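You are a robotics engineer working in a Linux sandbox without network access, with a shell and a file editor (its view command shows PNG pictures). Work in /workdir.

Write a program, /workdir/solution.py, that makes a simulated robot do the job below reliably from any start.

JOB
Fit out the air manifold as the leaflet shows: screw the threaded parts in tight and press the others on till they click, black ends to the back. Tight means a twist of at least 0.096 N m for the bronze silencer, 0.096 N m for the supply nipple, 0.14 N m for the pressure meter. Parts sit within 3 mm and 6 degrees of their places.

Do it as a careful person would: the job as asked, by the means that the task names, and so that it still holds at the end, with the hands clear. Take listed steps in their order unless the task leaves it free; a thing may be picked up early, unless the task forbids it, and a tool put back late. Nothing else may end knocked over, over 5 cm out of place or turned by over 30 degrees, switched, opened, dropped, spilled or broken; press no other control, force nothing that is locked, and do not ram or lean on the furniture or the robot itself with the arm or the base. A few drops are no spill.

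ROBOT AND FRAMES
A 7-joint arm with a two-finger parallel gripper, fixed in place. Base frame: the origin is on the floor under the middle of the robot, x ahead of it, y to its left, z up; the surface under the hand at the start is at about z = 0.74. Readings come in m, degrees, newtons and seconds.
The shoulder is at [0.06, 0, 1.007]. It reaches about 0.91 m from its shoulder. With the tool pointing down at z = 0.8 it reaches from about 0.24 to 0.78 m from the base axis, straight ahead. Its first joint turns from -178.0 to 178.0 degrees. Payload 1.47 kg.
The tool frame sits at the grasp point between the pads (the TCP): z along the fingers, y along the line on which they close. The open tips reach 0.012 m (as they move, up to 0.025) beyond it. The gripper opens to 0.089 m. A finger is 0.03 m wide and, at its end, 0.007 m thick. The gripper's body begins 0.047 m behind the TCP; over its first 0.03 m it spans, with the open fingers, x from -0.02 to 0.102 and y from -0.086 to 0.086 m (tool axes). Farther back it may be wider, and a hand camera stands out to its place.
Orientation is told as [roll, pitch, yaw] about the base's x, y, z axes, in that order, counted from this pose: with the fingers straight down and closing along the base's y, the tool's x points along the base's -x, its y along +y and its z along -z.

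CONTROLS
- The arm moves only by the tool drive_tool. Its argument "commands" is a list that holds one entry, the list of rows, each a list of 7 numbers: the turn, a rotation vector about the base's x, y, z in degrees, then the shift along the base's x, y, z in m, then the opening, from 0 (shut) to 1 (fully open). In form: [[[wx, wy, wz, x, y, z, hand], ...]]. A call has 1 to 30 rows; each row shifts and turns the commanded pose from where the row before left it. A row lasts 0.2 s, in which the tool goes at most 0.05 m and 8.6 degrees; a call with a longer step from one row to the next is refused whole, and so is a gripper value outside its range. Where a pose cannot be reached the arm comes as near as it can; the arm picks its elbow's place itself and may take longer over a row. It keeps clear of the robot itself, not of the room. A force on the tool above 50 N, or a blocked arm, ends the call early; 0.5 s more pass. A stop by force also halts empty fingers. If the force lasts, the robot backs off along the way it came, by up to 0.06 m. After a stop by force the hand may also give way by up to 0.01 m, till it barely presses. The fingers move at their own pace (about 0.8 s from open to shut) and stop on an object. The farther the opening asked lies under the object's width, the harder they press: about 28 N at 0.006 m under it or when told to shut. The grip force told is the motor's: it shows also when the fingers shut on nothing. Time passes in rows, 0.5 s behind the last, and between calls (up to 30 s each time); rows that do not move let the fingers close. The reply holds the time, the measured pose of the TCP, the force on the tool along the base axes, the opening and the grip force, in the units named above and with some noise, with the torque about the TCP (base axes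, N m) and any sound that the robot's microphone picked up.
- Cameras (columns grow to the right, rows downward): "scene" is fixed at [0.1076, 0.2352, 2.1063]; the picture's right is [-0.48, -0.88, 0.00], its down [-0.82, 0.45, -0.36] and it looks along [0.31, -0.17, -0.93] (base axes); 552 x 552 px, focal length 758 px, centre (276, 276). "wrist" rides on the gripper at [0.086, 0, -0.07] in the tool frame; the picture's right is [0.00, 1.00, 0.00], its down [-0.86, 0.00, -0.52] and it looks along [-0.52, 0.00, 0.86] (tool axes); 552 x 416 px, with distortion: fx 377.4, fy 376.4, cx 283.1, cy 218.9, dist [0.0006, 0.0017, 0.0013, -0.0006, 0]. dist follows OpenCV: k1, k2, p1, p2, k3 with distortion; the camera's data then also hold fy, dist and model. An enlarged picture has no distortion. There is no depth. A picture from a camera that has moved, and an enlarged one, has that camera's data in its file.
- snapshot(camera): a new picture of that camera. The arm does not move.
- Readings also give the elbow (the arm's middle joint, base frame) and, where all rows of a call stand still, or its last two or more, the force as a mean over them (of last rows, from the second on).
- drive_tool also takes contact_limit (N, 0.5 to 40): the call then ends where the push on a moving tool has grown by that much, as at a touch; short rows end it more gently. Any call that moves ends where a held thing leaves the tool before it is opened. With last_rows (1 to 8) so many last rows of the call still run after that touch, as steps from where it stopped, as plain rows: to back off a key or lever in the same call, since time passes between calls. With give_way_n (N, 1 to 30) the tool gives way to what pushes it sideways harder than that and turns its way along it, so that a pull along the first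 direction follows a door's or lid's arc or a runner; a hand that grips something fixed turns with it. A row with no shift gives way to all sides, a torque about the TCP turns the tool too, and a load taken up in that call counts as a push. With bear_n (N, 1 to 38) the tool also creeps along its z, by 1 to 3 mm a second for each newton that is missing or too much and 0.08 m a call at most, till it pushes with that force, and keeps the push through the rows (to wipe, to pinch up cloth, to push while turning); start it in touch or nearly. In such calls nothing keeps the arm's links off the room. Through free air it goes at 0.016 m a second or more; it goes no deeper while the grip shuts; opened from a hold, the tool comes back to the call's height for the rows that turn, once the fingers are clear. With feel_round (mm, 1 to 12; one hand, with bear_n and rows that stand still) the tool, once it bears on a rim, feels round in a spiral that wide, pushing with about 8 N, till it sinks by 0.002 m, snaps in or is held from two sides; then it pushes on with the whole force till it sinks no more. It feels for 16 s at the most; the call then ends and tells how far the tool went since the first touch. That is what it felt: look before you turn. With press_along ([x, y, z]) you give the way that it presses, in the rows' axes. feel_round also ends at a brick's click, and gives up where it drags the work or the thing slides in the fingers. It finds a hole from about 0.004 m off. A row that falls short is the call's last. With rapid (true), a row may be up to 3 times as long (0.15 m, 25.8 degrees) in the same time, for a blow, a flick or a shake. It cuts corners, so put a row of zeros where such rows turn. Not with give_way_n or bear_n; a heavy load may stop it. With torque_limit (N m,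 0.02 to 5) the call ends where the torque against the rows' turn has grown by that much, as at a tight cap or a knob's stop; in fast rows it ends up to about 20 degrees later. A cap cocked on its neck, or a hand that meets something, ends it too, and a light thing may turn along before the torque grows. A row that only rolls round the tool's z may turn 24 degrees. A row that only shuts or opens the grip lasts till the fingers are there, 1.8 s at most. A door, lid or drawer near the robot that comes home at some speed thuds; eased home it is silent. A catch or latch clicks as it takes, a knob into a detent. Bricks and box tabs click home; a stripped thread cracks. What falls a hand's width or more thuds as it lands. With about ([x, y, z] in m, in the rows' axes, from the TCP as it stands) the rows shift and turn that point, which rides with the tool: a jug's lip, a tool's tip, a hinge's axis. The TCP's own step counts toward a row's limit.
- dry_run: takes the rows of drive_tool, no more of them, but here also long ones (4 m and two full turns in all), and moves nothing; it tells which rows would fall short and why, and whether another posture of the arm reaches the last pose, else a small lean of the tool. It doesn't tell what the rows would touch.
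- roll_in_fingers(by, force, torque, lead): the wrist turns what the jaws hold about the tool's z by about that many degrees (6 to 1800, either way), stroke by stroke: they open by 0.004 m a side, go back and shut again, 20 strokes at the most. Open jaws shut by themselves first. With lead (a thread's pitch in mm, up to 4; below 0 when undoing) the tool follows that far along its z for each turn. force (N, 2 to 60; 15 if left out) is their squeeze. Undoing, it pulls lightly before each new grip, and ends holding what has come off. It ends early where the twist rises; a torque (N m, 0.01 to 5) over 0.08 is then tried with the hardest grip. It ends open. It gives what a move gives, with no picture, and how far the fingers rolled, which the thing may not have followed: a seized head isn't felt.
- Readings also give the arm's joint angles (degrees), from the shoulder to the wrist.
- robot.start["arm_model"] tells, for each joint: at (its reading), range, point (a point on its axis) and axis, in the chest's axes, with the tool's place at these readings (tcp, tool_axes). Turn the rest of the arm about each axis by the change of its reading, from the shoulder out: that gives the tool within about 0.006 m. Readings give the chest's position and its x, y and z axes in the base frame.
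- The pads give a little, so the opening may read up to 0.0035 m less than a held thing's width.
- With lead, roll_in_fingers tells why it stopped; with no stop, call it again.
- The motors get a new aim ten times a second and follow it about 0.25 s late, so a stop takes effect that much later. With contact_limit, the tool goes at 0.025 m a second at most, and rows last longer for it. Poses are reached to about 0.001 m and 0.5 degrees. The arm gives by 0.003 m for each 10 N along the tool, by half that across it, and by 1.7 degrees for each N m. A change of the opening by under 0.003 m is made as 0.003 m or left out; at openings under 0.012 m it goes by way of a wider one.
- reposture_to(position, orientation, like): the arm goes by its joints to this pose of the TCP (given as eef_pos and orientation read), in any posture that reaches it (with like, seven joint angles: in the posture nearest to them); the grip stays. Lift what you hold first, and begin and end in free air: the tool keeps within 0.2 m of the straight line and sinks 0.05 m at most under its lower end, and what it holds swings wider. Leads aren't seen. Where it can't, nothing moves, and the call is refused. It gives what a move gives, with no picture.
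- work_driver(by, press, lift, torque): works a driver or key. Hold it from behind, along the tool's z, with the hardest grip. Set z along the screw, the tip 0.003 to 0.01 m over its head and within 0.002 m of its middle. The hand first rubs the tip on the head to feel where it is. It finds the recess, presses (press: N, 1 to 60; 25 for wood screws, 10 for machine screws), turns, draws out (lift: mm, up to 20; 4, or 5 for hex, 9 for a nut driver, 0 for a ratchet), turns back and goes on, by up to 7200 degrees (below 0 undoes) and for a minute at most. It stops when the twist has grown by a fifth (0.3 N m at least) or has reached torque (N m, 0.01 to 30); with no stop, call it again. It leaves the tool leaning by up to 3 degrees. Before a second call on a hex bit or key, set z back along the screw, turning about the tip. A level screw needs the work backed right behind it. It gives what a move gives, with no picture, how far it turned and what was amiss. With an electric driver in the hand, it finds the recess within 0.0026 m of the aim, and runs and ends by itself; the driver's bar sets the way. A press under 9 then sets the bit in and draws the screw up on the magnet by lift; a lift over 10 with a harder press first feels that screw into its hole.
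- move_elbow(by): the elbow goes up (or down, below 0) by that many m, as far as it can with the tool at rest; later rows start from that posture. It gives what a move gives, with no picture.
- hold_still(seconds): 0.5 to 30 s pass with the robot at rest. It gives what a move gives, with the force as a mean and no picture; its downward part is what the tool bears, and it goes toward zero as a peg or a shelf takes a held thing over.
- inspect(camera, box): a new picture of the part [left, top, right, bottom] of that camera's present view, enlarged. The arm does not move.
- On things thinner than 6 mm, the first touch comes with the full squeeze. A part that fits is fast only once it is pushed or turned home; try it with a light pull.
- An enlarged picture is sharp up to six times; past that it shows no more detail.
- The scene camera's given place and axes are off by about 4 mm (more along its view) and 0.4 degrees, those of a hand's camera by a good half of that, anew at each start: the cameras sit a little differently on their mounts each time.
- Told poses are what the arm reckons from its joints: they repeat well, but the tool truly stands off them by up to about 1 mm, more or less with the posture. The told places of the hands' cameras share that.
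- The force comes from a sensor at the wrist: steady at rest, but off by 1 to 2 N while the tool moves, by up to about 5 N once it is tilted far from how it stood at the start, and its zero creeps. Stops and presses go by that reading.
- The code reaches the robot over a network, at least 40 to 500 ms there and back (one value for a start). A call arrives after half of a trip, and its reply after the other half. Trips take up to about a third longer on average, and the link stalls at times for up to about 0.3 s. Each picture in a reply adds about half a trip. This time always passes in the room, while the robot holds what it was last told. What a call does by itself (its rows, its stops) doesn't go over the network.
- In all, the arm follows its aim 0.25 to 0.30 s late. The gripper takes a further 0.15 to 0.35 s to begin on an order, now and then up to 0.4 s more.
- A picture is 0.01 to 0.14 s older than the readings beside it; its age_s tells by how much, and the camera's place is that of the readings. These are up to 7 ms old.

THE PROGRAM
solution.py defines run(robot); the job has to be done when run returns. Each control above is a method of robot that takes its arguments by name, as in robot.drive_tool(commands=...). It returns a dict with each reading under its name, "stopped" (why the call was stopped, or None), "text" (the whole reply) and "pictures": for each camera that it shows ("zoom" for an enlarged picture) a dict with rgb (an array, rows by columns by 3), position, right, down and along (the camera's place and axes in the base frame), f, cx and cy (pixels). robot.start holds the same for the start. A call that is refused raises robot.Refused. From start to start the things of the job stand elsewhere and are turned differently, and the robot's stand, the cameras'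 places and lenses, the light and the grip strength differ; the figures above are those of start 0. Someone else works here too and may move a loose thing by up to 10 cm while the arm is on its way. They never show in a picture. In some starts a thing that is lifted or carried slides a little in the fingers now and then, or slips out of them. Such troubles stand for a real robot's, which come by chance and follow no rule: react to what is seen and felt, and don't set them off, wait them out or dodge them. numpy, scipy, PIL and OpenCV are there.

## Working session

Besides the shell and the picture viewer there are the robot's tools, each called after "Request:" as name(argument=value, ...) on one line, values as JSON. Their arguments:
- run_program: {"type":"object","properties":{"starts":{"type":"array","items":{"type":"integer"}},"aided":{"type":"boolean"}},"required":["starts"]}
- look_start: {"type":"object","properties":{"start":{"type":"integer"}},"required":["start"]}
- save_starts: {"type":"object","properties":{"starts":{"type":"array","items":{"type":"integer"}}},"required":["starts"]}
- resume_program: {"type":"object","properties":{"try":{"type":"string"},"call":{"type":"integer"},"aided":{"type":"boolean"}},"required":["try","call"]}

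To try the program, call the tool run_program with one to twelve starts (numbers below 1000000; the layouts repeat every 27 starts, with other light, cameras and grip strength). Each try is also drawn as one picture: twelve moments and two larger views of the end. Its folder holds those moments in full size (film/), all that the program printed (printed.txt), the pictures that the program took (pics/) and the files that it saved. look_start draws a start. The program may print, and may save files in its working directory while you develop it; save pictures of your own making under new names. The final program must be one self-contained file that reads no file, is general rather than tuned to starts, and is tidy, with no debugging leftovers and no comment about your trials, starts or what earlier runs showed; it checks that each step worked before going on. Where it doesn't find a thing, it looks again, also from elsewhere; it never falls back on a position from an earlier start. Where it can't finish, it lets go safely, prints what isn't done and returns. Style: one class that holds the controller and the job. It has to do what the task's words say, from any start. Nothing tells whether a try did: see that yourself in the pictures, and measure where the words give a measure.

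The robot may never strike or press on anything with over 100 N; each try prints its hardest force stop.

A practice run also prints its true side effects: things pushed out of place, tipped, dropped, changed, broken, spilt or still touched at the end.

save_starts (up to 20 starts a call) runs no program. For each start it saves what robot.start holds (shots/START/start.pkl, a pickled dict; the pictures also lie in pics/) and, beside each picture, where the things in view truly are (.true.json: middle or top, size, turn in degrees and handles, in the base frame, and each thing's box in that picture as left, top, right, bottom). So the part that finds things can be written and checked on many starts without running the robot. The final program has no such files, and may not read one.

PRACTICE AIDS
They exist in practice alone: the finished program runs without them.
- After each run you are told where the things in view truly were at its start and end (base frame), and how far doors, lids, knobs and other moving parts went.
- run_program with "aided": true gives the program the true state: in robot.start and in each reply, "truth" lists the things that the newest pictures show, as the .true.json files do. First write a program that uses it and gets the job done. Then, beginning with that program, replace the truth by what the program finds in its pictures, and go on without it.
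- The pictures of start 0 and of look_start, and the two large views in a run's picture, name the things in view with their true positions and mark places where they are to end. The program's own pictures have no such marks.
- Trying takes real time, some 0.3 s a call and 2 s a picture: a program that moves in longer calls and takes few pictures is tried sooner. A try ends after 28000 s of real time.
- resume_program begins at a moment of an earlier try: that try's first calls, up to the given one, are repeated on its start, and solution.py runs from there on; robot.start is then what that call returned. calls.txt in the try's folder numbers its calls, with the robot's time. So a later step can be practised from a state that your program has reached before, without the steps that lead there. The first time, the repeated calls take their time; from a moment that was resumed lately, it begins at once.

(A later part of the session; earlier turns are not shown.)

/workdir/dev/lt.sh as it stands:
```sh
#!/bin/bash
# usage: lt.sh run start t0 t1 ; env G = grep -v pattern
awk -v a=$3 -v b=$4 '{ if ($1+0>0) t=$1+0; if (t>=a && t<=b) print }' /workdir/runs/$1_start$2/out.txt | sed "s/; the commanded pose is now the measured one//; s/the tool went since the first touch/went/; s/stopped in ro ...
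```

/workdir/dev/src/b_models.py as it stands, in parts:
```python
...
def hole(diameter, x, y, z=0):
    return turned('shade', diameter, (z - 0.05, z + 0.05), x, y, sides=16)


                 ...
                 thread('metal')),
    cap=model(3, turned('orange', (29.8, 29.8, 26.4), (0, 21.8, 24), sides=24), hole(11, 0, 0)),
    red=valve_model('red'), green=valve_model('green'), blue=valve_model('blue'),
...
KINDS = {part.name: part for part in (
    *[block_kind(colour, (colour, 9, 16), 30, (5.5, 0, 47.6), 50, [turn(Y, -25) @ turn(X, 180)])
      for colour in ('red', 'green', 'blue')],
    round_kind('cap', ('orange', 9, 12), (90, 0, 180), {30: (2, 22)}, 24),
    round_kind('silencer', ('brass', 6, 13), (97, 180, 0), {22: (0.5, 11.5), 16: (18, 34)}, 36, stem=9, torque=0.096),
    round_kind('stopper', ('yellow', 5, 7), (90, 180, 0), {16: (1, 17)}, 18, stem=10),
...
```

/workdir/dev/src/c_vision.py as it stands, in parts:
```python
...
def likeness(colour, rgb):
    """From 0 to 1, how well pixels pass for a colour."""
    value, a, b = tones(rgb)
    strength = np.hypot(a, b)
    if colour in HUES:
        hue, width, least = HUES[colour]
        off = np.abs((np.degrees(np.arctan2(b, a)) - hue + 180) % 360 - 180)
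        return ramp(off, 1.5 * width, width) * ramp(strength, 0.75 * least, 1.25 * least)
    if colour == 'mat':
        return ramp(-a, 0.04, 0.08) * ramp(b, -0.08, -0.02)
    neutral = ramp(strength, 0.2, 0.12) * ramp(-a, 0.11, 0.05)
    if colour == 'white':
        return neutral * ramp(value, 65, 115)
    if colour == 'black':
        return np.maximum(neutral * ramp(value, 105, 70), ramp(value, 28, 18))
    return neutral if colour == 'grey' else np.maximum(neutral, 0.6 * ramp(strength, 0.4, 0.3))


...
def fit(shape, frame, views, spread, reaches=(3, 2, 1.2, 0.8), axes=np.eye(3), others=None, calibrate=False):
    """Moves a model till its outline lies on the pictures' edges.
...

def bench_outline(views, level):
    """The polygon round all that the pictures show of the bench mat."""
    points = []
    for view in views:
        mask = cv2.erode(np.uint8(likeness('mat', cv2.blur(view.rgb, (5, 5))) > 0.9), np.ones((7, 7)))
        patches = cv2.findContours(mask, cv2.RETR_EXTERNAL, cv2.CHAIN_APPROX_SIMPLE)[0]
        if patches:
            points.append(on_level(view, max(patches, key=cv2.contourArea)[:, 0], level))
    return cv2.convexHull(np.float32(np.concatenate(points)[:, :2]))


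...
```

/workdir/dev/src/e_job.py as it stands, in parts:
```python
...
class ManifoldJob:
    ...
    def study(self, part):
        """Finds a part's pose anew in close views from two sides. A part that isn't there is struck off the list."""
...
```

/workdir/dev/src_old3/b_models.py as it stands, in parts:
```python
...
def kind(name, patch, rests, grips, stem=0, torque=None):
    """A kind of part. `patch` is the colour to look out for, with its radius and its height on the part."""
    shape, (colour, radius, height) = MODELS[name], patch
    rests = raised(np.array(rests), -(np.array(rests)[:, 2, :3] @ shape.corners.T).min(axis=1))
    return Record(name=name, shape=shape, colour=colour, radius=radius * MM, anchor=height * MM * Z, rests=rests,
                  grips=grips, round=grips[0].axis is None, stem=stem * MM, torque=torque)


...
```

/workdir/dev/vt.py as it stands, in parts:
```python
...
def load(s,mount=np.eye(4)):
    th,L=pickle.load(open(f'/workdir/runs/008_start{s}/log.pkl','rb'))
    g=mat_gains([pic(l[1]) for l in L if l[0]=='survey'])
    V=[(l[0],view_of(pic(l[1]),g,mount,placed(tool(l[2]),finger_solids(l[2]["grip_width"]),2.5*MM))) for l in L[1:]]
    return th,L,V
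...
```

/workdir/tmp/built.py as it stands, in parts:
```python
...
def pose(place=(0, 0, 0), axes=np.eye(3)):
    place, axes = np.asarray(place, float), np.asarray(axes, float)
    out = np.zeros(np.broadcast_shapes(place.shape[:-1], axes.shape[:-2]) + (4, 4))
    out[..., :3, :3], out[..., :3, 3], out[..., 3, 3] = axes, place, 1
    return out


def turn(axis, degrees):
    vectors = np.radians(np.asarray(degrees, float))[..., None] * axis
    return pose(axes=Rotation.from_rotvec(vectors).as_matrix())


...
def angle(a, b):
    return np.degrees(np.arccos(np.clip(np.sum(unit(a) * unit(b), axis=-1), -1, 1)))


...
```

```bash
cd /workdir && ls runs/024_start47 && ls runs/024_start47/k | head -100 | tr '\n' ' '; cat dev/kv.py; grep -n -i "cap" runs/024_start47/*.txt | grep -v out.txt | head
```

```text
calls.txt
film
film.png
k
out.txt
pics
printed.txt
solution.py
00057.5_001_scan.pkl 00069.1_002_study.pkl 00069.1_003_study.pkl 00078.2_004_study.pkl 00078.2_005_study.pkl 00084.6_006_hover.pkl 00098.3_007_site.pkl 00122.5_008_hover.pkl 00140.6_009_site.pkl 00251.7_010_proud.pkl 00260.4_011_study.pkl 00260.4_012_study.pkl 00267.7_013_hover.pkl 00299.7_014_study.pkl 00299.7_015_study.pkl 00311.5_016_hover.pkl 00332.5_017_scan.pkl 00341.5_018_study.pkl 00341.5_019_study.pkl 00348.3_020_hover.pkl 00379.1_021_study.pkl 00379.1_022_study.pkl 00393.8_023_hover.pkl 00413.1_024_site.pkl 00438.2_025_hover.pkl 00453.9_026_site.pkl 00543.8_027_proud.pkl 00557.1_028_study.pkl 00557.1_029_study.pkl 00566.8_030_hover.pkl 00599.6_031_study.pkl 00599.6_032_study.pkl 00609.5_033_hover.pkl 00628.3_034_site.pkl 00653.3_035_hover.pkl 00668.7_036_site.pkl 00764.4_037_proud.pkl 00774.6_038_study.pkl 00774.6_039_study.pkl 00781.7_040_hover.pkl 00801.6_041_site.pkl 00836.6_042_site.pkl 00858.7_043_site.pkl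 00893.9_044_site.pkl 00907.3_045_site.pkl 00918.1_046_site.pkl 00928.9_047_site.pkl 00940.1_048_site.pkl 00962.9_049_scan.pkl 00972.7_050_study.pkl 00972.7_051_study.pkl 00978.8_052_hover.pkl 01009.3_053_study.pkl 01009.3_054_study.pkl 01024.0_055_hover.pkl 01042.2_056_site.pkl 01066.4_057_hover.pkl 01080.9_058_site.pkl 01168.7_059_proud.pkl 01178.5_060_study.pkl 01178.5_061_study.pkl 01184.5_062_hover.pkl 01202.8_063_scan.pkl 01211.3_064_study.pkl 01211.3_065_study.pkl 01219.2_066_hover.pkl 01254.6_067_hover.pkl 01272.3_068_site.pkl 01307.3_069_site.pkl 01340.6_070_site.pkl 01375.6_071_site.pkl 01427.1_072_scan.pkl 01434.5_073_hover.pkl 01450.5_074_site.pkl 01484.6_075_site.pkl 01519.7_076_site.pkl 01554.8_077_site.pkl 01606.5_078_scan.pkl 01613.8_079_hover.pkl 01628.8_080_site.pkl 01664.5_081_site.pkl 01699.5_082_site.pkl 01732.7_083_site.pkl 01780.7_084_scan.pkl 01788.8_085_study.pkl 01788.8_086_study.pkl 01804.9_087_hover.pkl 01846.4_088_hover.pkl 01863.5_089_site.pkl 01888.8_090_proud.pkl 01900.4_091_study.pkl 01900.4_092_study.pkl 01912.4_093_hover.pkl 01946.8_094_hover.pkl 01965.8_095_site.pkl 01998.8_096_proud.pkl 02009.0_097_study.pkl 02009.0_098_study.pkl 02018.4_099_hover.pkl 02088.6_100_scan.pkl # usage: kv.py cols size file-or-glob...
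from vt import *
import glob
def show(files,cols=4,size=380,out='/workdir/tmp/a.png',dots=True):
    ims=[];lab=[]
    for f in files:
        v,items,T=pickle.load(open(f,'rb')); v.rgb=np.float32(v.rgb)
        im=draw(v,[({**MODELS,'M':MANIFOLD,'H':HOLDER}[n],fr) for n,fr in items] if dots else [])
        h,w=im.shape[:2]; m=max(h,w); im=cv2.copyMakeBorder(im,0,m-h,0,m-w,0)
        ims.append(im); lab.append(f.split('start')[1].split('/')[0]+' '+f.split('/')[-1][:-4].lstrip('0'))
    mont(ims,out,cols,(size,size),lab)
if __name__=='__main__':
    show([f for g in sys.argv[3:] for f in sorted(glob.glob(g))],int(sys.argv[1]),abs(int(sys.argv[2])),dots=int(sys.argv[2])>0)
```

```bash
cd /workdir && grep -h -E "study cap|plan cap" runs/0{19,21,24}*/out.txt | cut -c1-130 | head -120
```

```text
  885.8 study cap shares 1.0 1.0 tilt 0.27 at [685.03, -41.34, 753.54] low -0.31
  885.8 plan cap fit  w 30.0 theta 0.02 lean 0.27 costs 0.28 0.19 early 0.0
  870.6 study cap shares 1.0 1.0 tilt 0.15 at [703.6, 275.64, 753.22] low 0.2
  870.6 plan cap fit  w 30.0 theta 0.08 lean 0.13 costs 0.31 0.22 early 0.0
  781.3 study cap shares 0.99 0.98 tilt 0.58 at [523.96, -227.37, 752.65] low -0.06
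  781.3 plan cap fit  w 30.0 theta 0.28 lean 0.51 costs 0.2 0.22 early 0.0
  835.9 study cap shares 1.0 1.0 tilt 0.38 at [520.9, 223.26, 753.31] low 0.01
  835.9 plan cap fit  w 30.0 theta 0.37 lean 0.07 costs 0.15 0.22 early 0.0
  818.6 study cap shares 1.0 1.0 tilt 0.45 at [513.48, 258.75, 752.71] low -0.05
  818.6 plan cap fit  w 30.0 theta 0.45 lean 0.03 costs 0.15 0.22 early 0.0
  882.5 study cap shares 0.97 0.95 tilt 0.78 at [532.26, 314.25, 752.86] low -0.16
  882.5 plan cap fit  w 30.0 theta 0.71 lean 0.33 costs 0.26 0.23 early 0.0
  751.8 study cap shares 1.0 1.0 tilt 0.7 at [524.9, 127.75, 753.24] low -0.08
  751.8 plan cap fit  w 30.0 theta 0.7 lean 0.02 costs 0.09 0.29 early 0.0
  808.3 study cap shares 1.0 1.0 tilt 0.27 at [386.49, 290.89, 752.48] low 0.36
  808.3 plan cap fit  w 30.0 theta 0.04 lean 0.27 costs 0.2 0.23 early 0.0
  828.2 study cap shares 1.0 1.0 tilt 0.12 at [429.11, 241.68, 752.75] low 0.09
  828.2 plan cap fit  w 30.0 theta 0.12 lean 0.01 costs 0.21 0.25 early 0.0
  822.9 study cap shares 0.91 0.88 tilt 0.82 at [451.46, 306.16, 752.43] low 0.18
  822.9 plan cap fit  w 30.0 theta 0.67 lean 0.47 costs 0.13 0.25 early 0.0
  808.7 study cap shares 1.0 1.0 tilt 0.7 at [691.3, 245.27, 753.18] low 0.01
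  808.7 plan cap fit  w 30.0 theta 0.55 lean 0.44 costs 0.16 0.22 early 0.0
  897.4 study cap shares 0.99 0.99 tilt 0.74 at [480.75, 467.62, 753.52] low 0.69
  897.4 plan cap fit  w 30.0 theta 0.62 lean 0.41 costs 0.17 0.22 early 0.0
  773.3 study cap shares 1.0 1.0 tilt 0.58 at [722.57, 228.59, 752.97] low -0.44
  773.3 plan cap fit  w 30.0 theta 0.09 lean 0.57 costs 0.33 0.21 early 0.0
  756.9 study cap shares 1.0 1.0 tilt 0.35 at [439.43, 425.28, 753.69] low 0.42
  756.9 plan cap fit  w 30.0 theta 0.34 lean 0.11 costs 0.22 0.18 early 0.0
  725.3 study cap shares 0.99 1.0 tilt 0.59 at [605.07, 447.22, 751.15] low -0.22
  725.3 plan cap fit  w 30.0 theta 0.59 lean 0.0 costs 0.59 0.32 early 0.0
  830.4 study cap shares 1.0 1.0 tilt 0.3 at [682.99, 409.88, 751.85] low -0.84
  830.4 plan cap stand  w 30.0 theta 25.19 lean 25.0 costs 0.54 1.53 early 0.0
  856.2 plan cap fit  w 30.0 theta 0.0 lean 0.0 costs 0.93 0.31 early 0.0
  800.4 study cap shares 0.96 0.96 tilt 0.95 at [728.2, 167.43, 753.01] low 0.66
  800.4 plan cap fit  w 30.0 theta 0.41 lean 0.86 costs 0.19 0.2 early 0.0
  831.6 study cap shares 1.0 0.99 tilt 0.41 at [635.57, 364.79, 753.26] low 0.85
  831.6 plan cap fit  w 30.0 theta 0.31 lean 0.26 costs 0.23 0.25 early 0.0
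  998.0 study cap shares 1.0 1.0 tilt 0.48 at [712.51, 167.2, 753.07] low -0.39
  998.0 plan cap fit  w 30.0 theta 0.15 lean 0.45 costs 0.22 0.17 early 0.0
  768.1 study cap shares 0.83 0.84 tilt 0.9 at [605.32, 328.13, 753.35] low 0.42
  768.1 plan cap fit  w 30.0 theta 0.19 lean 0.88 costs 0.17 0.18 early 0.0
  503.2 study cap shares 1.0 1.0 tilt 0.67 at [517.4, 410.3, 753.39] low -0.13
  950.3 plan cap fit  w 30.0 theta 0.65 lean 0.18 costs 0.19 0.2 early 0.0
 1178.5 study cap shares 1.0 1.0 tilt 0.33 at [795.69, 356.8, 753.54] low 0.25
 1178.5 plan cap stand  w 30.0 theta 35.1 lean 35.0 costs 0.57 0.6 early 0.16
 1211.3 study cap shares 1.0 1.0 tilt 0.49 at [838.47, 389.04, 755.16] low 1.82
 1211.3 plan cap stand  w 30.0 theta 64.28 lean 64.0 costs 1.54 0.74 early 0.25
 1245.5 plan cap fit  w 30.0 theta 0.0 lean 0.0 costs 0.31 0.22 early 0.0
 1427.1 plan cap fit  w 30.0 theta 0.0 lean 0.0 costs 0.17 0.3 early 0.0
 1606.5 plan cap fit  w 30.0 theta 0.0 lean 0.0 costs 0.25 0.29 early 0.0
 1788.8 study cap shares 1.0 1.0 tilt 89.94 at [588.29, -115.66, 755.63] low -0.52
 1788.8 plan cap stand  w 30.0 theta 64.94 lean 25.0 costs 2.64 1.19 early 0.0
 1837.7 plan cap fit  w 30.0 theta 0.0 lean 0.0 costs 0.29 0.29 early 0.0
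  734.8 study cap shares 1.0 1.0 tilt 0.43 at [788.05, 372.59, 753.27] low 0.23
  734.8 plan cap stand  w 30.0 theta 34.59 lean 35.0 costs 0.62 0.63 early 0.14
  761.3 plan cap fit  w 30.0 theta 0.0 lean 0.0 costs 0.19 0.26 early 0.0
  912.7 study cap shares 1.0 1.0 tilt 0.51 at [418.58, 195.15, 753.2] low -0.02
  912.7 plan cap fit  w 30.0 theta 0.37 lean 0.35 costs 0.73 0.27 early 0.0
```

```bash
cd /workdir/dev && python3 kv.py 4 -380 '../runs/024_start47/k/011[78]*' '../runs/024_start47/k/012*' '../runs/024_start47/k/0178*' '../runs/024_start47/k/0143*'
```

```text
(no output)
```

View /workdir/tmp/a.png

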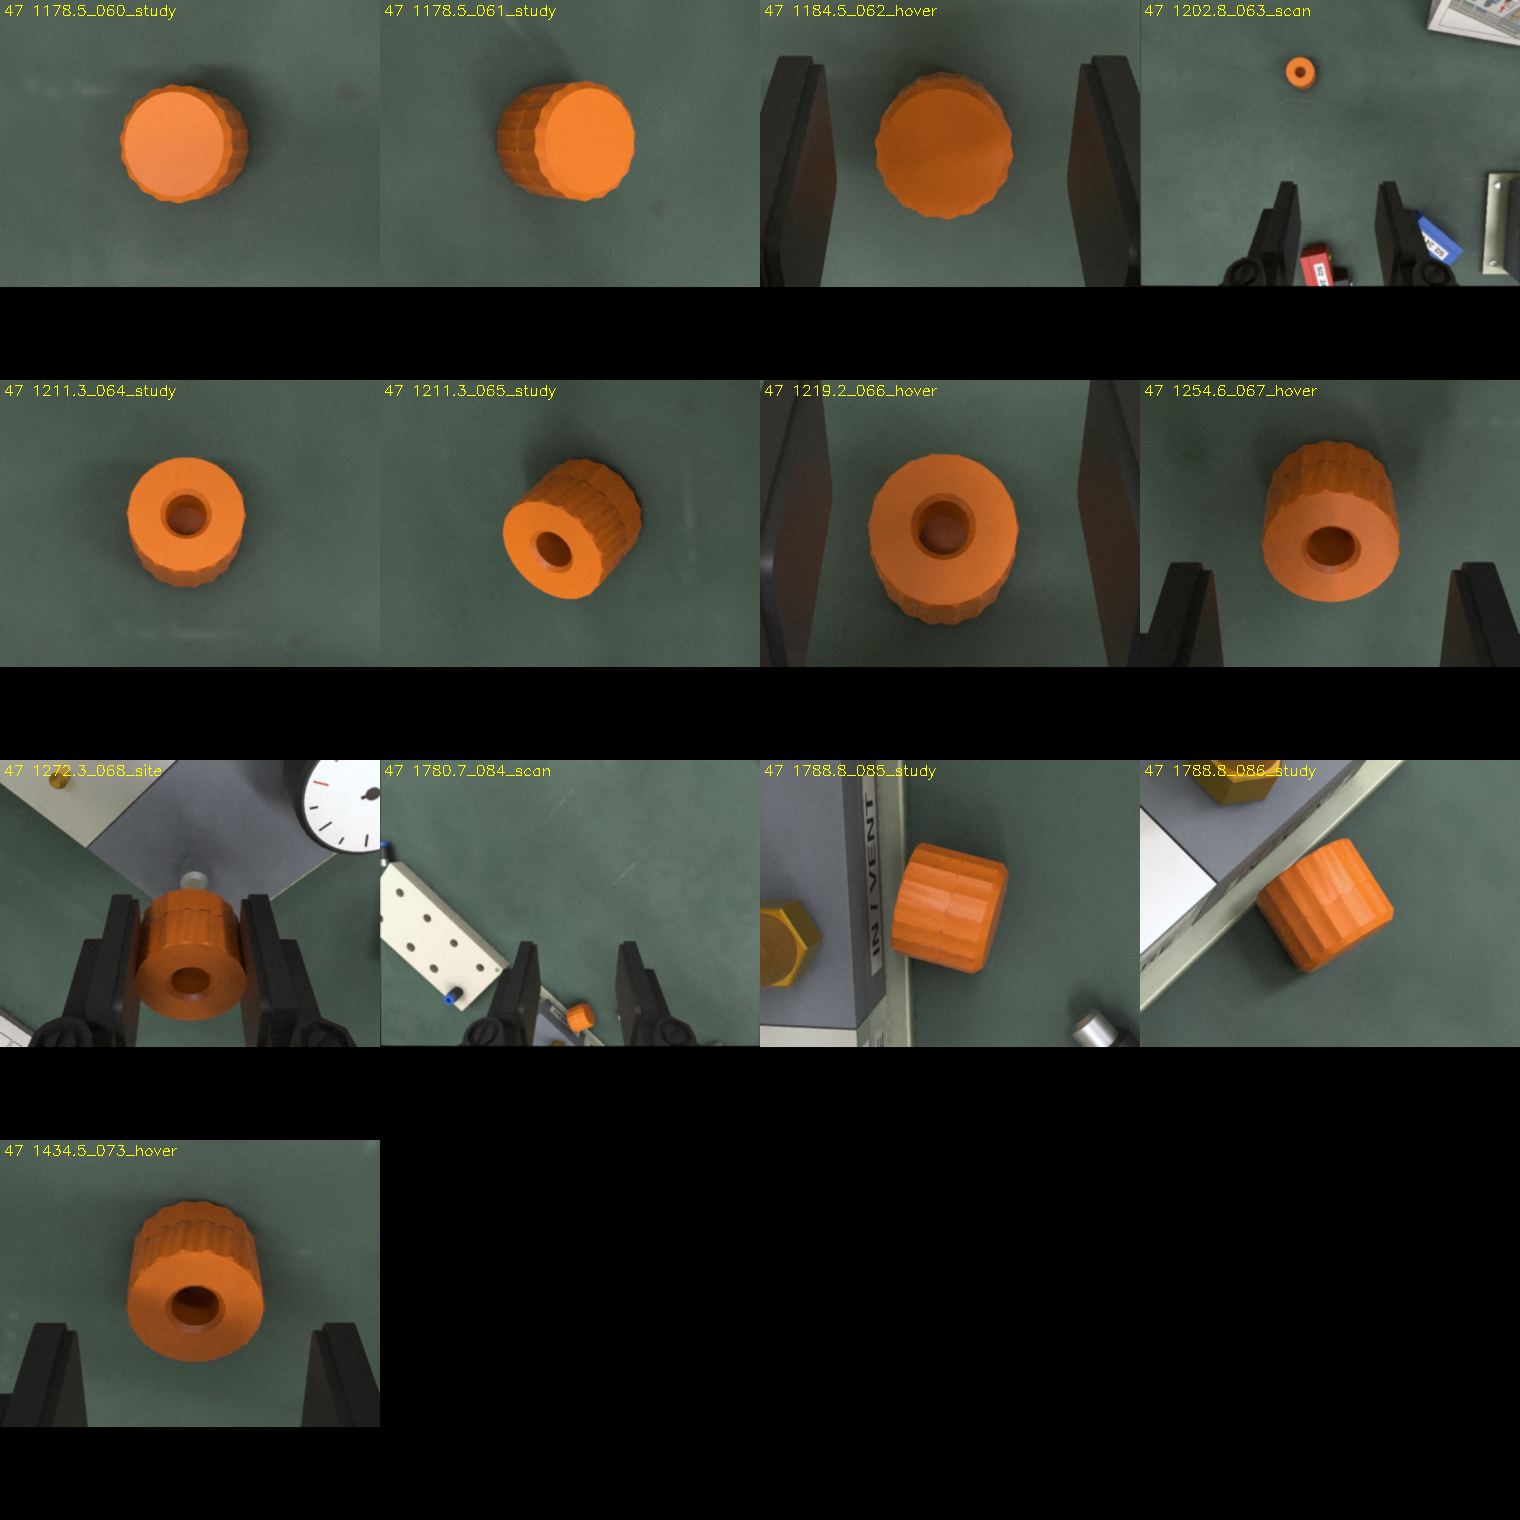

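```bash
cd /workdir && cp -r dev/src dev/src_old6 && cat dev/vt.py | head -60; cat dev/t8.py | head -60; grep -n "def study" -A32 dev/src/e_job.py; grep -n "def keep\|def dump\|def trace" -A12 dev/devrun.py | head -60; ls runs | cut -c1-3 | uniq | tr '\n' ' '; ls runs/*/k/*study.pkl | wc -l; nproc
```

```text
import sys; sys.path.insert(0,'/workdir/dev/src')
from d_plan import *
import pickle,time
from mont import mont,pic
S=(1,3,5,8,9,10,11,14,17,23,24,26)
NAMES={'pressure meter':'meter','bronze silencer':'silencer','supply nipple':'nipple','regulator cap':'cap','red solenoid valve':'red','green solenoid valve':'green','blue solenoid valve':'blue','blanking plate':'blank','hose fitting':'fitting','port stopper':'stopper'}
def tool(r): return pose(r['eef_pos'],Rotation.from_euler('xyz',r['orientation'],degrees=True).as_matrix()@FINGERS_DOWN)
def load(s,mount=np.eye(4)):
    th,L=pickle.load(open(f'/workdir/runs/008_start{s}/log.pkl','rb'))
    g=mat_gains([pic(l[1]) for l in L if l[0]=='survey'])
    V=[(l[0],view_of(pic(l[1]),g,mount,placed(tool(l[2]),finger_solids(l[2]["grip_width"]),2.5*MM))) for l in L[1:]]
    return th,L,V
def draw(view,items,zoom=1,reach=1,crop=None,others=None):
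    im=(view.rgb*1.3).clip(0,255).astype(np.uint8)
    im=cv2.resize(im,None,fx=zoom,fy=zoom,interpolation=cv2.INTER_CUBIC)
    for shape,frame in items:
        e=find_edges(shape,frame,view,reach*MM,others)
        if not e: continue
        for u,m,o,p in zip((project(view,e.points)+.5)*zoom-.5,e.merit,e.offsets,e.pitch):
            cv2.circle(im,(int(u[0]*16),int(u[1]*16)),20,(0,255,255) if m>0.3 and abs(o)<2*max(p,.25*MM) else (255,0,255),-1,cv2.LINE_AA,4)
    if crop is not None:
        shape,frame=items[0]; u=(project(view,carry(frame,shape.corners))+.5)*zoom
        c=(u.min(0)+u.max(0))/2; h=np.ptp(u,axis=0).max()*crop/2
        im=cv2.getRectSubPix(im,(int(2*h),int(2*h)),tuple(map(float,c)))
    return im
# offline: redo the studies with the present models
from vt import *
import glob,sys,collections
from multiprocessing import Pool
def work(fs):
    views=[]
    for f in fs:
        v,items,T=pickle.load(open(f,'rb')); v.rgb=np.float32(v.rgb); views.append(v)
    n,frame=items[0]; kind=KINDS[n]; shape=kind.shape
    low=carry(frame,shape.corners)[:,2].min()
    floor=min((0.740,0.758,0.776),key=lambda z:min(abs(low-z),abs(frame[2,3]-z) if frame[2,2]>.97 else 1))
    frames=[frame]
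    for v in views: frames+=[m.frame for m in match_part(kind,v,project(v,carry(frame,kind.anchor)),floor,None)]
    res=[fit(shape,fr,views,(3,3,.7,1,1,5)) for fr in frames]
    b=max(res,key=lambda m:m.gain)
    return fs[0],n,floor,res[0].share,b.share,angle(frame[:3,2],Z),angle(b.frame[:3,2],Z),np.linalg.norm(carry(b.frame,shape.middle)-carry(frame,shape.middle))/MM
if __name__=='__main__':
    G=collections.defaultdict(list)
    for f in sorted(glob.glob(f'/workdir/runs/{sys.argv[1]}_start*/k/*study.pkl')): G[f[:-14]].append(f)
    jobs=[fs for fs in G.values() if len(fs)==2 and pickle.load(open(fs[0],'rb'))[1][0][0] in sys.argv[2:]]
    R=Pool(2).map(work,jobs); print(len(R))
    for f,n,fl,a,b,t0,t1,d in R:
        if abs(t0-t1)>15 or d>3: print(f.split('runs/')[1][:-14],n,fl,round(a,2),round(b,2),round(t0),round(t1),round(d,1))
    for n in sys.argv[2:]: print(n,sorted(round(float(r[4]),2) for r in R if r[1]==n)[:14])
314:    def study(self, part):
315-        """Finds a part's pose anew in close views from two sides. A part that isn't there is struck off the list."""
316-        kind, shape, others = part.kind, part.kind.shape, self.obstacles(part, 0)
317-        middle, sight, views, frames = carry(part.frame, shape.middle), None, [], [part.frame]
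318-        for _ in range(2):
319-            sight = self.face(middle, 0.21, (15, 30, 45), sight, above=9)
320-            views.append(self.close_up(middle, 0.6 * shape.size + 0.02))
321-            pixel = project(views[-1], carry(part.frame, kind.anchor))
322-            frames += [match.frame for match in match_part(kind, views[-1], pixel, part.floor, others)]
323-        resting = [fit(shape, frame, views, (3, 3, 0.7, 1, 1, 5), others=others) for frame in frames]
324-        leaning = [fit(shape, match.frame, views, (5, 5, 5, 15, 15, 10), (4, 3, 2, 1.2, 0.8), others=others) for match in resting]
325-        resting, leaning = (max(matches, key=lambda match: match.gain) for matches in (resting, leaning))
326-        best = leaning if leaning.share > resting.share + 0.08 else resting
327-        self.trace('study', kind.name, 'shares', resting.share, leaning.share, 'tilt', angle(best.frame[:3, 2], Z), 'at', carry(best.frame, shape.middle) / MM, 'low', (carry(best.frame, shape.corners)[:, 2].min() - part.floor) / MM)  #D
328-        for view in views: self.keep('study', view, (shape, best.frame))  #D
329-        part.frame = best.frame
330-        least = kind.least_share if part.floor < self.level + MM else max(kind.least_share, LEAST_SHARE)
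331-        part.known = best.share > least and best.length > 1.5 * shape.size and self.has_room(part)
332-        if not part.known: self.trace('   REJECT', best.length / shape.size, self.has_room(part))  #D
333-        if not part.known:
334-            self.forget(part)
335-        return part.known
336-
337-    def locate(self, kind):
338-        """A loose part of that kind whose pose is known."""
339-        for _ in range(4):
340-            self.search()
341-            part = next((part for part in self.loose if part.kind is kind), None)
342-            if not part:
343-                raise LookupError(f'no {kind.name} was found')
344-            if part.known or self.study(part):
345-                return part
346-        raise RuntimeError(f'the {kind.name} is not seen clearly')
7:    def keep(self,tag,view,*items):
8-        self.n+=1; os.makedirs('k',exist_ok=True)
9-        t=self.reply['t']
10-        pickle.dump((Record(**{**vars(view),'rgb':np.uint8(view.rgb.clip(0,255)+.5)}),[([k for k,v in {**MODELS,'M':MANIFOLD,'H':HOLDER}.items() if v is s][0],f) for s,f in items],self.tool),open(f'k/{t:07.1f}_{self.n:03d}_{tag}.pkl','wb'))
11-def go(robot,steps=None,patch=None,cls=Dev):
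12-    sys.stdout=open('out.txt','w',buffering=1)
13-    s=int(__import__('re').findall(r'start(\d+)',os.getcwd())[-1])
14-    job=cls(robot); job.number=s
15-    if patch: patch(job,s)
16-    if steps is not None: job.steps=[STEPS[i] for i in (steps(s) if callable(steps) else steps)]
17-    try: job.run()
18-    except Exception: traceback.print_exc(file=sys.stdout)
19-    job.trace('END cpu',time.process_time())
008 011 012 013 014 015 016 017 018 019 020 021 022 023 024 2486
2
```

```bash
cd /workdir/dev && python3 - <<'E'
import re
def sub(f,a,b):
    s=open(f).read(); assert s.count(a)==1,(f,a,s.count(a)); open(f,'w').write(s.replace(a,b))
sub('src/b_models.py',"hole(11, 0, 0))","hole(13.4, 0, 0))")
sub('src/c_vision.py',"""    if colour == 'mat':
""","""    if colour == 'shade':
        return np.ones_like(value)
    if colour == 'mat':
""")
sub('src/c_vision.py',"""def bench_outline(""","""def reversals(shape, frame):
    \"\"\"The poses of a model that fill much the same room as this one: upside down, or end for end.\"\"\"
    return frame @ pose(shape.middle) @ turn(np.eye(3), 180) @ pose(-shape.middle)


def bench_outline(""")
sub('src/e_job.py',"""        resting = [fit(shape, frame, views, (3, 3, 0.7, 1, 1, 5), others=others) for frame in frames]
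""","""        resting = [fit(shape, frame, views, (3, 3, 0.7, 1, 1, 5), others=others) for frame in frames]
        resting += [fit(shape, frame, views, (3, 3, 0.7, 1, 1, 5), others=others)
                    for frame in reversals(shape, max(resting, key=lambda match: match.gain).frame)]
""")
E
cat > t9.py <<'E'
# offline: margin between each study's result and its reversals
from vt import *
import glob,sys,collections
from multiprocessing import Pool
def work(fs):
    views=[]
    for f in fs:
        v,items,T=pickle.load(open(f,'rb')); v.rgb=np.float32(v.rgb); views.append(v)
    n,frame=items[0]; kind=KINDS[n]; shape=kind.shape
    a=fit(shape,frame,views,(3,3,.7,1,1,5))
    R=[fit(shape,fr,views,(3,3,.7,1,1,5)) for fr in reversals(shape,a.frame)][:2 if kind.round else 3]
    b=max(R,key=lambda m:m.gain)
    return fs[0],n,a.share,b.share,a.gain/shape.size,b.gain/shape.size,angle(frame[:3,2],Z)
if __name__=='__main__':
    G=collections.defaultdict(list)
    for f in sorted(glob.glob(f'/workdir/runs/{sys.argv[1]}_start*/k/*study.pkl')): G[f[:-14]].append(f)
    jobs=[fs for fs in G.values() if len(fs)==2 and (len(sys.argv)<3 or pickle.load(open(fs[0],'rb'))[1][0][0] in sys.argv[2:])]
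    R=Pool(2).map(work,jobs); print(len(R))
    for n in KINDS:
        r=sorted([x for x in R if x[1]==n],key=lambda x:x[4]-x[5])
        print(n,len(r))
        for f,n,a,b,ga,gb,t in r[:5]: print('   ',f.split('runs/')[1][:-14],'share',round(a,2),round(b,2),'gain',round(ga,2),round(gb,2),'tilt',round(t))
E
time python3 t9.py '0[12][149]'
```

```text
654
red 53
    021_start51/k/00867.8 share 0.77 0.63 gain 5.15 3.44 tilt 90
    021_start50/k/00873.9 share 0.92 0.77 gain 7.45 5.41 tilt 89
    011_start6/k/00129.2 share 0.97 0.8 gain 7.96 5.81 tilt 90
    024_start46/k/01009.4 share 0.86 0.71 gain 6.52 4.3 tilt 90
    014_start15/k/00407.7 share 0.78 0.61 gain 5.39 3.17 tilt 90
green 46
    024_start46/k/01150.8 share 0.92 0.79 gain 6.92 5.38 tilt 90
    021_start50/k/01024.9 share 0.9 0.76 gain 6.99 5.16 tilt 90
    024_start31/k/00893.5 share 0.87 0.73 gain 6.22 4.39 tilt 90
    011_start7/k/00115.1 share 0.95 0.8 gain 7.32 5.46 tilt 90
    021_start51/k/01001.0 share 0.8 0.65 gain 5.82 3.86 tilt 90
blue 43
    011_start13/k/00121.3 share 0.74 0.64 gain 4.82 3.56 tilt 90
    011_start4/k/00103.3 share 0.89 0.76 gain 6.91 5.26 tilt 90
    021_start29/k/00990.2 share 0.96 0.8 gain 7.67 5.72 tilt 90
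    021_start28/k/01203.3 share 0.91 0.75 gain 7.06 5.07 tilt 90
    024_start31/k/01020.1 share 0.92 0.76 gain 7.25 5.25 tilt 90
cap 36
    024_start47/k/01211.3 share 1.0 0.91 gain 6.02 6.82 tilt 0
    011_start5/k/00139.5 share 0.8 0.63 gain 4.14 3.38 tilt 0
    021_start42/k/00882.5 share 0.73 0.57 gain 3.52 2.7 tilt 1
    014_start15/k/00331.9 share 0.96 0.74 gain 5.62 4.76 tilt 0
    021_start43/k/00751.8 share 0.99 0.77 gain 5.92 4.98 tilt 1
silencer 120
    019_start6/k/00650.6 share 0.06 0.06 gain -1.29 -1.39 tilt 180
    024_start45/k/00435.5 share 0.64 0.32 gain 1.95 -0.2 tilt 97
    021_start36/k/00257.1 share 0.75 0.37 gain 2.48 0.14 tilt 81
    019_start6/k/00658.7 share 1.0 0.48 gain 3.07 0.59 tilt 0
    011_start12/k/00096.4 share 0.79 0.26 gain 2.73 -0.55 tilt 97
stopper 53
    011_start13/k/00052.2 share 0.68 0.42 gain 2.39 0.49 tilt 90
    024_start45/k/01582.7 share 0.76 0.44 gain 2.98 0.66 tilt 90
    014_start15/k/00705.8 share 0.77 0.44 gain 3.01 0.65 tilt 90
    014_start16/k/00918.3 share 0.79 0.41 gain 3.17 0.44 tilt 89
    024_start33/k/01710.0 share 1.0 0.52 gain 4.62 1.22 tilt 90
fitting 163
    024_start48/k/01422.2 share 0.56 0.25 gain 1.96 -0.96 tilt 91
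    011_start5/k/00100.2 share 0.63 0.3 gain 2.48 -0.47 tilt 90
    024_start32/k/01395.6 share 0.65 0.29 gain 2.79 -0.51 tilt 91
    011_start13/k/00084.1 share 0.58 0.21 gain 2.04 -1.33 tilt 90
    024_start49/k/01629.5 share 0.56 0.13 gain 1.8 -1.91 tilt 90
meter 40
    024_start38/k/00056.4 share 0.44 0.08 gain 1.16 -3.07 tilt 0
    024_start38/k/00069.0 share 0.81 0.27 gain 5.31 -1.09 tilt 180
    014_start16/k/00099.7 share 0.63 0.09 gain 3.2 -3.7 tilt 90
    021_start53/k/00048.4 share 0.63 0.09 gain 3.17 -4.14 tilt 90
    024_start38/k/00116.4 share 0.75 0.12 gain 4.61 -2.96 tilt 89
blank 34
    024_start31/k/01106.8 share 0.86 0.83 gain 5.89 5.15 tilt 0
    021_start50/k/01193.4 share 0.91 0.82 gain 6.39 5.08 tilt 0
    024_start49/k/01297.4 share 0.87 0.77 gain 5.94 4.59 tilt 0
    021_start29/k/01105.4 share 0.94 0.84 gain 6.42 4.97 tilt 0
    021_start43/k/01089.6 share 0.97 0.85 gain 6.29 4.79 tilt 0
nipple 66
    021_start42/k/00639.5 share 0.38 0.68 gain 0.23 2.1 tilt 179
    021_start42/k/00659.8 share 0.38 0.59 gain 0.17 1.59 tilt 179
    021_start42/k/00623.9 share 0.28 0.27 gain -0.45 -0.48 tilt 179
    021_start42/k/00604.7 share 0.34 0.3 gain -0.14 -0.49 tilt 90
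    024_start48/k/00587.1 share 0.48 0.29 gain 1.33 -0.62 tilt 90
real	0m14.696s
user	0m26.724s
sys	0m1.409s
```

```bash
cd /workdir && W=230 dev/lt.sh 024 34 825 1040 | grep -v -E "site share|held shares|beside|hover" | head -70; echo; W=230 dev/lt.sh 024 47 2000 2110 | head -40
```

```text
 829.8 entry True [-0.53,0.85,10.23] early 0.0 [-0.7,0.3,0.4]
 833.1 >> ['went: [-0.0017,0.0001,-0.0093]','SANK'] F [0.5,1.1,1.9] w 0.03 z 0.81
 833.1 felt [-2.13,1.05,0.93] [0.5,1.1,1.9]
 842.0 >> ['went: [0.0002,-0.0005,-0.0022]','heard: snap','SANK'] F [1.2,0.6,0.8] w 0.03 z 0.8
 845.0 proud 1.0 [-0.38,-0.23,0.34]
 845.0 ===== red 20 63 cpu 30.83
 852.7 study red shares 0.88 0.88 tilt 89.67 at [505.22,352.77,752.78] low 0.47
 852.7 plan red stand w 62.0 theta 64.67 lean 25.0 costs 3.41 1.45 early 0.21
 868.2 down [0.12,-0.56,-0.17] False [0.1,0.3,0.1]
 869.5 grip 62.2 [0.5,0.3,1.0]
 873.9 REFUSED [34.4,34.4,16.8,92.1,144.0,-37.2,53.6] [46.78,33.57,11.03,91.61,81.19,10.33,82.02] [0.5,0.6,0.95] [-3.49,-55.84,76.89] True
 878.7 POSTURE OFF [46.78,33.57,11.03,91.61,81.19,10.33,82.02] [-29.78,29.53,62.67,-24.71,29.51,-41.93,-71.92]
 878.7 REFUSED [17.0,63.1,73.7,66.9,110.7,-31.6,10.1] [58.91,32.82,5.55,91.22,18.1,57.9,110.5] [0.27,0.57,0.86] [9.9,-15.43,121.82] True
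 882.2 >> ['out of reach,approached as far as the arm can: row 12 (row 12: the arm is stretched; short by 0.018 m and 4.0 degrees)'] F [-0.2,0.5,-1.2] w 0.06 z 0.98
 883.1 POSTURE OFF [58.91,32.82,5.55,91.22,18.1,57.9,110.5] [-17.41,51.58,107.65,-63.22,83.1,-99.9,-158.1]
red: the arm was stopped on its way
 884.2 aside stand [0.4,-0.4,0.74]
 884.2 REFUSED [41.5,84.4,113.2,28.0,101.2,-42.0,-47.6] [3.42,72.02,76.0,44.41,81.94,6.67,-78.41] [0.82,0.43,1.11] [-99.68,19.0,136.51] True
 885.4 >> ['out of reach,approached as far as the arm can: row 1 (row 1: the arm is stretched; short by 0.011 m and 2.0 degrees)'] F [-0.5,1.0,-1.7] w 0.06 z 0.98
 887.1 POSTURE OFF [3.42,72.02,76.0,44.41,81.94,6.67,-78.41] [16.28,14.58,36.1,25.09,-11.84,-53.57,56.61]
 888.2 aside lay [0.4,0.52,0.74]
 888.2 REFUSED [19.7,86.6,112.1,69.6,70.1,-46.9,-21.8] [36.51,53.64,59.89,90.41,16.94,-6.54,-66.18] [0.21,0.77,1.01] [5.07,68.53,-73.13] True
 891.2 >> ['out of reach,approached as far as the arm can: row 8 (row 8: the arm is stretched; short by 0.024 m and 2.0 degrees)'] F [0.1,0.5,-1.5] w 0.06 z 0.97
 894.9 POSTURE OFF [36.51,53.64,59.89,90.41,16.94,-6.54,-66.18] [13.59,24.96,31.01,-27.81,52.96,-41.26,8.28]
 896.0 aside stand [0.4,-0.4,0.74]
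 897.2 REFUSED [49.5,74.8,92.3,62.5,74.0,-50.3,-59.8] [8.87,65.96,62.57,67.19,63.4,0.83,-86.7] [0.68,0.56,0.98] [-67.37,54.6,175.59] True
 914.3 bench True [0.14,0.13,-1.27] [0.1,0.3,0.4]
 925.3 missing []
 925.3 plan red fit w 62.0 theta 0.0 lean 0.0 costs 0.38 0.19 early 0.0
 939.7 down [-0.19,0.13,-0.19] False [-0.1,0.5,0.1]
 941.4 grip 62.2 [-0.8,0.9,0.6]
 961.1 entry False [0.33,-0.53,1.2] early 0.0 [-0.2,0.2,2.8]
 970.7 >> ['went: [-0.0006,-0.0003,-0.0019]','heard: snap','SANK'] F [1.3,0.4,0.6] w 0.06 z 0.8
 973.7 proud 0.73 [0.08,-0.37,0.24]
 973.7 ===== green 20 21 cpu 34.74
 983.3 study green shares 0.88 0.87 tilt 90.04 at [461.36,200.26,751.62] low -0.75
 983.3 plan green stand w 62.0 theta 65.04 lean 25.0 costs 3.48 1.57 early 0.0
 998.6 down [0.31,0.46,-0.07] False [0.0,0.4,0.4]
 999.9 grip 62.2 [0.1,0.5,0.4]
 1004.4 REFUSED [19.5,16.0,-8.6,121.3,-139.4,-31.6,-78.6] [19.29,17.34,-5.23,111.64,-76.62,16.15,-95.77] [0.69,0.16,0.95] [-9.13,-49.15,4.09] True
 1009.3 POSTURE OFF [19.29,17.34,-5.23,111.64,-76.62,16.15,-95.77] [48.61,38.86,-77.47,-21.04,-33.28,-51.05,69.37]
 1009.3 REFUSED [67.9,56.2,-82.7,90.6,-109.9,-34.9,-26.4] [18.65,18.74,-1.27,101.81,-14.18,63.96,-112.51] [0.59,0.12,0.91] [-9.77,-9.58,-42.49] True
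 1014.1 >> ['out of reach,approached as far as the arm can: row 19 (row 19: the arm is stretched; short by 0.021 m and 6.0 degrees)'] F [0.2,0.6,-1.0] w 0.06 z 0.93
 1014.1 POSTURE OFF [18.65,18.74,-1.27,101.81,-14.18,63.96,-112.51] [10.15,63.56,-110.23,-73.91,-89.52,-139.16,161.71]
green: the arm was stopped on its way
 1015.2 aside lay [0.44,0.28,0.74]
 1015.2 REFUSED [28.0,82.1,-111.9,26.2,-103.4,-75.5,50.0] [32.93,44.08,-54.75,82.47,-75.19,-24.2,-18.64] [0.82,0.05,1.03] [61.42,-28.06,-76.07] True
 1016.8 >> ['out of reach,approached as far as the arm can: row 2 (row 2: the arm is stretched; short by 0.012 m and 2.0 degrees)'] F [0.0,0.4,-1.0] w 0.06 z 0.94
 1016.8 POSTURE OFF [32.93,44.08,-54.75,82.47,-75.19,-24.2,-18.64] [-6.13,39.72,-65.05,-55.67,-20.81,-46.4,70.54]

 2009.0 study green shares 0.88 0.87 tilt 89.94 at [515.39,225.89,752.87] low -0.52
 2009.0 plan green stand w 62.0 theta 64.94 lean 25.0 costs 3.65 1.58 early 0.0
 2018.4 hover share 0.89 shift [0.14,0.32,0.08] [-0.26,-0.01,0.02]
 2023.0 down [0.12,0.22,-0.34] False [0.6,0.2,-0.2]
 2024.7 grip 62.0 [0.4,0.6,0.3]
 2028.0 REFUSED [26.9,26.9,-11.3,110.2,-143.1,-24.3,-54.2] [20.4,25.76,-5.77,102.27,-81.22,23.36,-80.46] [0.74,0.15,0.94] [-3.84,-53.44,-11.35] True
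 2033.7 POSTURE OFF [20.4,25.76,-5.77,102.27,-81.22,23.36,-80.46] [40.7,44.84,-82.43,-25.77,-28.98,-62.36,78.36]
 2033.7 REFUSED [61.1,70.6,-88.2,76.5,-110.2,-39.0,-2.1] [13.9,24.63,-0.24,94.33,-19.35,71.02,-106.72] [0.61,0.06,0.91] [-15.8,-12.98,-49.85] True
 2037.6 >> ['out of reach,approached as far as the arm can: row 12 (row 12: the arm is stretched; short by 0.007 m and 2.0 degrees)'] F [0.9,0.1,-1.3] w 0.06 z 0.95
 2037.6 POSTURE OFF [13.9,24.63,-0.24,94.33,-19.35,71.02,-106.72] [15.0,67.27,-127.66,-59.73,-73.45,-122.82,161.52]
green: the arm was stopped on its way
 2039.0 aside stand [0.48,-0.24,0.74]
 2039.0 REFUSED [28.9,91.9,-127.9,34.7,-92.9,-51.8,54.8] [14.14,63.68,-65.87,70.81,-73.07,15.74,100.25] [0.79,-0.37,1.04] [87.4,59.18,-151.79] True
 2040.6 >> ['out of reach,approached as far as the arm can: row 1 (row 1: the arm is stretched; short by 0.015 m and 4.0 degrees)'] F [0.8,-0.4,-1.5] w 0.06 z 0.95
 2043.2 POSTURE OFF [14.14,63.68,-65.87,70.81,-73.07,15.74,100.25] [34.36,40.02,-46.03,13.19,-12.53,-51.84,-42.45]
 2044.5 aside lay [0.52,0.28,0.74]
 2046.7 REFUSED [53.5,87.0,-107.2,89.2,-94.3,-33.0,46.9] [37.96,42.4,-51.8,103.75,-52.99,7.63,-36.65] [0.75,-0.09,0.9] [45.35,-35.97,-100.84] True
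 2051.1 POSTURE OFF [37.96,42.4,-51.8,103.75,-52.99,7.63,-36.65] [2.64,42.2,-46.5,-29.85,-48.41,-51.93,91.25]
 2051.1 REFUSED [40.6,84.6,-98.3,73.9,-101.4,-44.3,54.6] [25.78,-10.65,12.36,118.8,-20.15,56.62,-121.1] [0.48,0.26,1.06] [-0.02,-25.12,-11.71] True
 2062.0 POSTURE OFF [25.78,-10.65,12.36,118.8,-20.15,56.62,-121.1] [60.82,65.95,-115.46,-37.7,-107.35,-137.62,129.4]
 2062.0 REFUSED [86.6,55.3,-103.1,81.1,-127.5,-81.0,8.3] [33.68,21.85,-0.22,124.64,-50.13,23.03,-89.87] [0.52,0.28,0.79] [-0.02,-25.12,-11.71] True
 2069.0 POSTURE OFF [33.68,21.85,-0.22,124.64,-50.13,23.03,-89.87] [49.82,45.75,-76.58,-28.04,-63.67,-73.43,94.97]
 2074.0 bench True [0.44,0.78,3.69] [0.5,-0.3,0.1]
 2088.6 missing []
 2099.3 study green shares 0.87 0.86 tilt 88.95 at [519.03,279.47,753.2] low -0.5
 2099.3 plan green stand w 62.0 theta 63.95 lean 25.0 costs 2.44 1.04 early 0.0
 2106.3 hover share 0.89 shift [0.36,0.01,0.16] [-0.12,-0.14,0.26]
```

```bash
cd /workdir && grep -h -E " rolled [0-9]" runs/024*/out.txt | awk '{print $3}' | sort -n | tr '\n' ' '; echo; W=200 dev/lt.sh 024 38 1480 1640 | head -50
```

```text
930.0 950.0 980.0 980.0 1000.0 1000.0 1010.0 1010.0 1010.0 1010.0 1020.0 1030.0 1030.0 1030.0 1030.0 1030.0 1030.0 1040.0 1040.0 1040.0 1040.0 1040.0 1050.0 1050.0 1051.0 1057.0 1058.0 1060.0 1061.0 1063.0 1063.0 1064.0 1064.0 1064.0 1064.0 1065.0 1065.0 1066.0 1069.0 1070.0 1070.0 1070.0 1071.0 1072.0 1073.0 1077.0 1077.0 1080.0 1082.0 1082.0 1082.0 1083.0 1084.0 1085.0 1085.0 1089.0 1089.0 1090.0 1090.0 1091.0 1092.0 1092.0 1092.0 1093.0 1095.0 1095.0 1097.0 1098.0 1098.0 1099.0 1099.0 1100.0 1115.0 
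 1481.8 study fitting shares 0.79 0.79 tilt 90.23 at [399.7,-359.9,748.76] low -0.55
 1481.8 plan fitting stand w 16.0 theta 31.23 lean 59.0 costs 4.96 1.45 early 4.97
 1492.0 hover share 0.83 shift [-0.08,0.46,0.04] [0.09,-0.01,0.38]
 1496.4 down [0.09,-0.03,0.05] False [-0.9,-1.2,0.7]
 1497.9 grip 16.0 [-0.8,-1.3,0.8]
 1502.8 REFUSED [-8.8,23.4,-4.7,134.6,90.3,-54.4,-26.0] [-17.5,19.8,-3.78,128.57,70.89,-9.42,26.81] [0.53,-0.3,0.84] [-35.9,4.22,57.7] True
 1507.4 POSTURE OFF [-17.5,19.8,-3.78,128.57,70.89,-9.42,26.81] [-16.0,2.4,17.88,-8.07,28.21,-5.18,-32.01]
 1507.4 REFUSED [-33.5,22.2,14.1,120.5,99.1,-14.6,-5.2] [-26.01,16.12,-3.2,122.48,51.61,35.71,79.46] [0.56,-0.21,0.85] [-0.03,-31.17,30.11] True
 1512.3 POSTURE OFF [-26.01,16.12,-3.2,122.48,51.61,35.71,79.46] [-49.99,45.48,77.7,-33.88,84.59,-85.31,-111.86]
 1512.3 REFUSED [-76.0,61.6,74.5,88.6,136.2,-49.6,-32.4] [-27.02,22.26,-1.36,120.62,56.43,32.54,74.11] [0.57,-0.21,0.81] [-0.2,-31.07,30.2] True
 1517.8 POSTURE OFF [-27.02,22.26,-1.36,120.62,56.43,32.54,74.11] [-48.88,46.34,78.36,-31.42,69.87,-82.14,-102.11]
 1519.2 held shares [0.54,0.85,0.16] shift [0.01,-0.06,-3.83] turn [-0.34,29.07,0.55]
 1519.2 site share 0.81 [0.08,0.0,-0.15]
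 1525.8 beside True 10.5
fitting: the fitting does not touch down where it should
 1529.5 >> ['stopped in row 6: the held thing left the tool'] F [-0.5,-0.4,0.1] w 0.0 z 0.85
fitting: the fitting slipped out of the fingers
 1541.6 new fitting [599.81,-206.12,767.05] 3.61
 1553.1 study fitting shares 0.97 0.97 tilt 91.38 at [605.4,-204.08,767.03] low -0.43
 1553.1 missing []
 1553.1 plan fitting lay w 16.0 theta 91.38 lean 0.0 costs 0.34 5.23 early 0.0
 1559.6 hover share 0.96 shift [-0.16,-0.09,-0.07] [0.06,-0.12,0.31]
 1564.8 down [0.67,-0.45,0.49] False [-0.6,-0.2,0.2]
 1566.5 grip 15.6 [-0.6,-0.3,0.4]
 1579.6 bench True [-0.23,-0.43,-0.35] [-0.5,-0.3,0.6]
 1590.5 study fitting shares 0.77 0.76 tilt 90.29 at [399.18,-439.27,748.6] low -0.71
 1590.5 plan fitting stand w 16.0 theta 31.29 lean 59.0 costs 8.07 1.45 early 4.56
 1605.2 hover share 0.81 shift [0.26,0.36,0.05] [0.09,-0.01,0.69]
 1609.5 down [-0.45,-0.38,-0.46] False [-0.5,-1.1,0.8]
 1611.2 grip 15.6 [-0.6,-1.1,0.8]
 1623.8 held shares [0.9,0.9,0.08] shift [-0.25,0.89,-0.03] turn [0.15,-1.74,-0.08]
 1623.8 site share 0.8 [-0.05,-0.22,-0.29]
 1629.3 beside True -0.34
 1636.5 entry False [0.16,0.38,2.22] early 4.84 [-0.9,0.5,2.8]
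```

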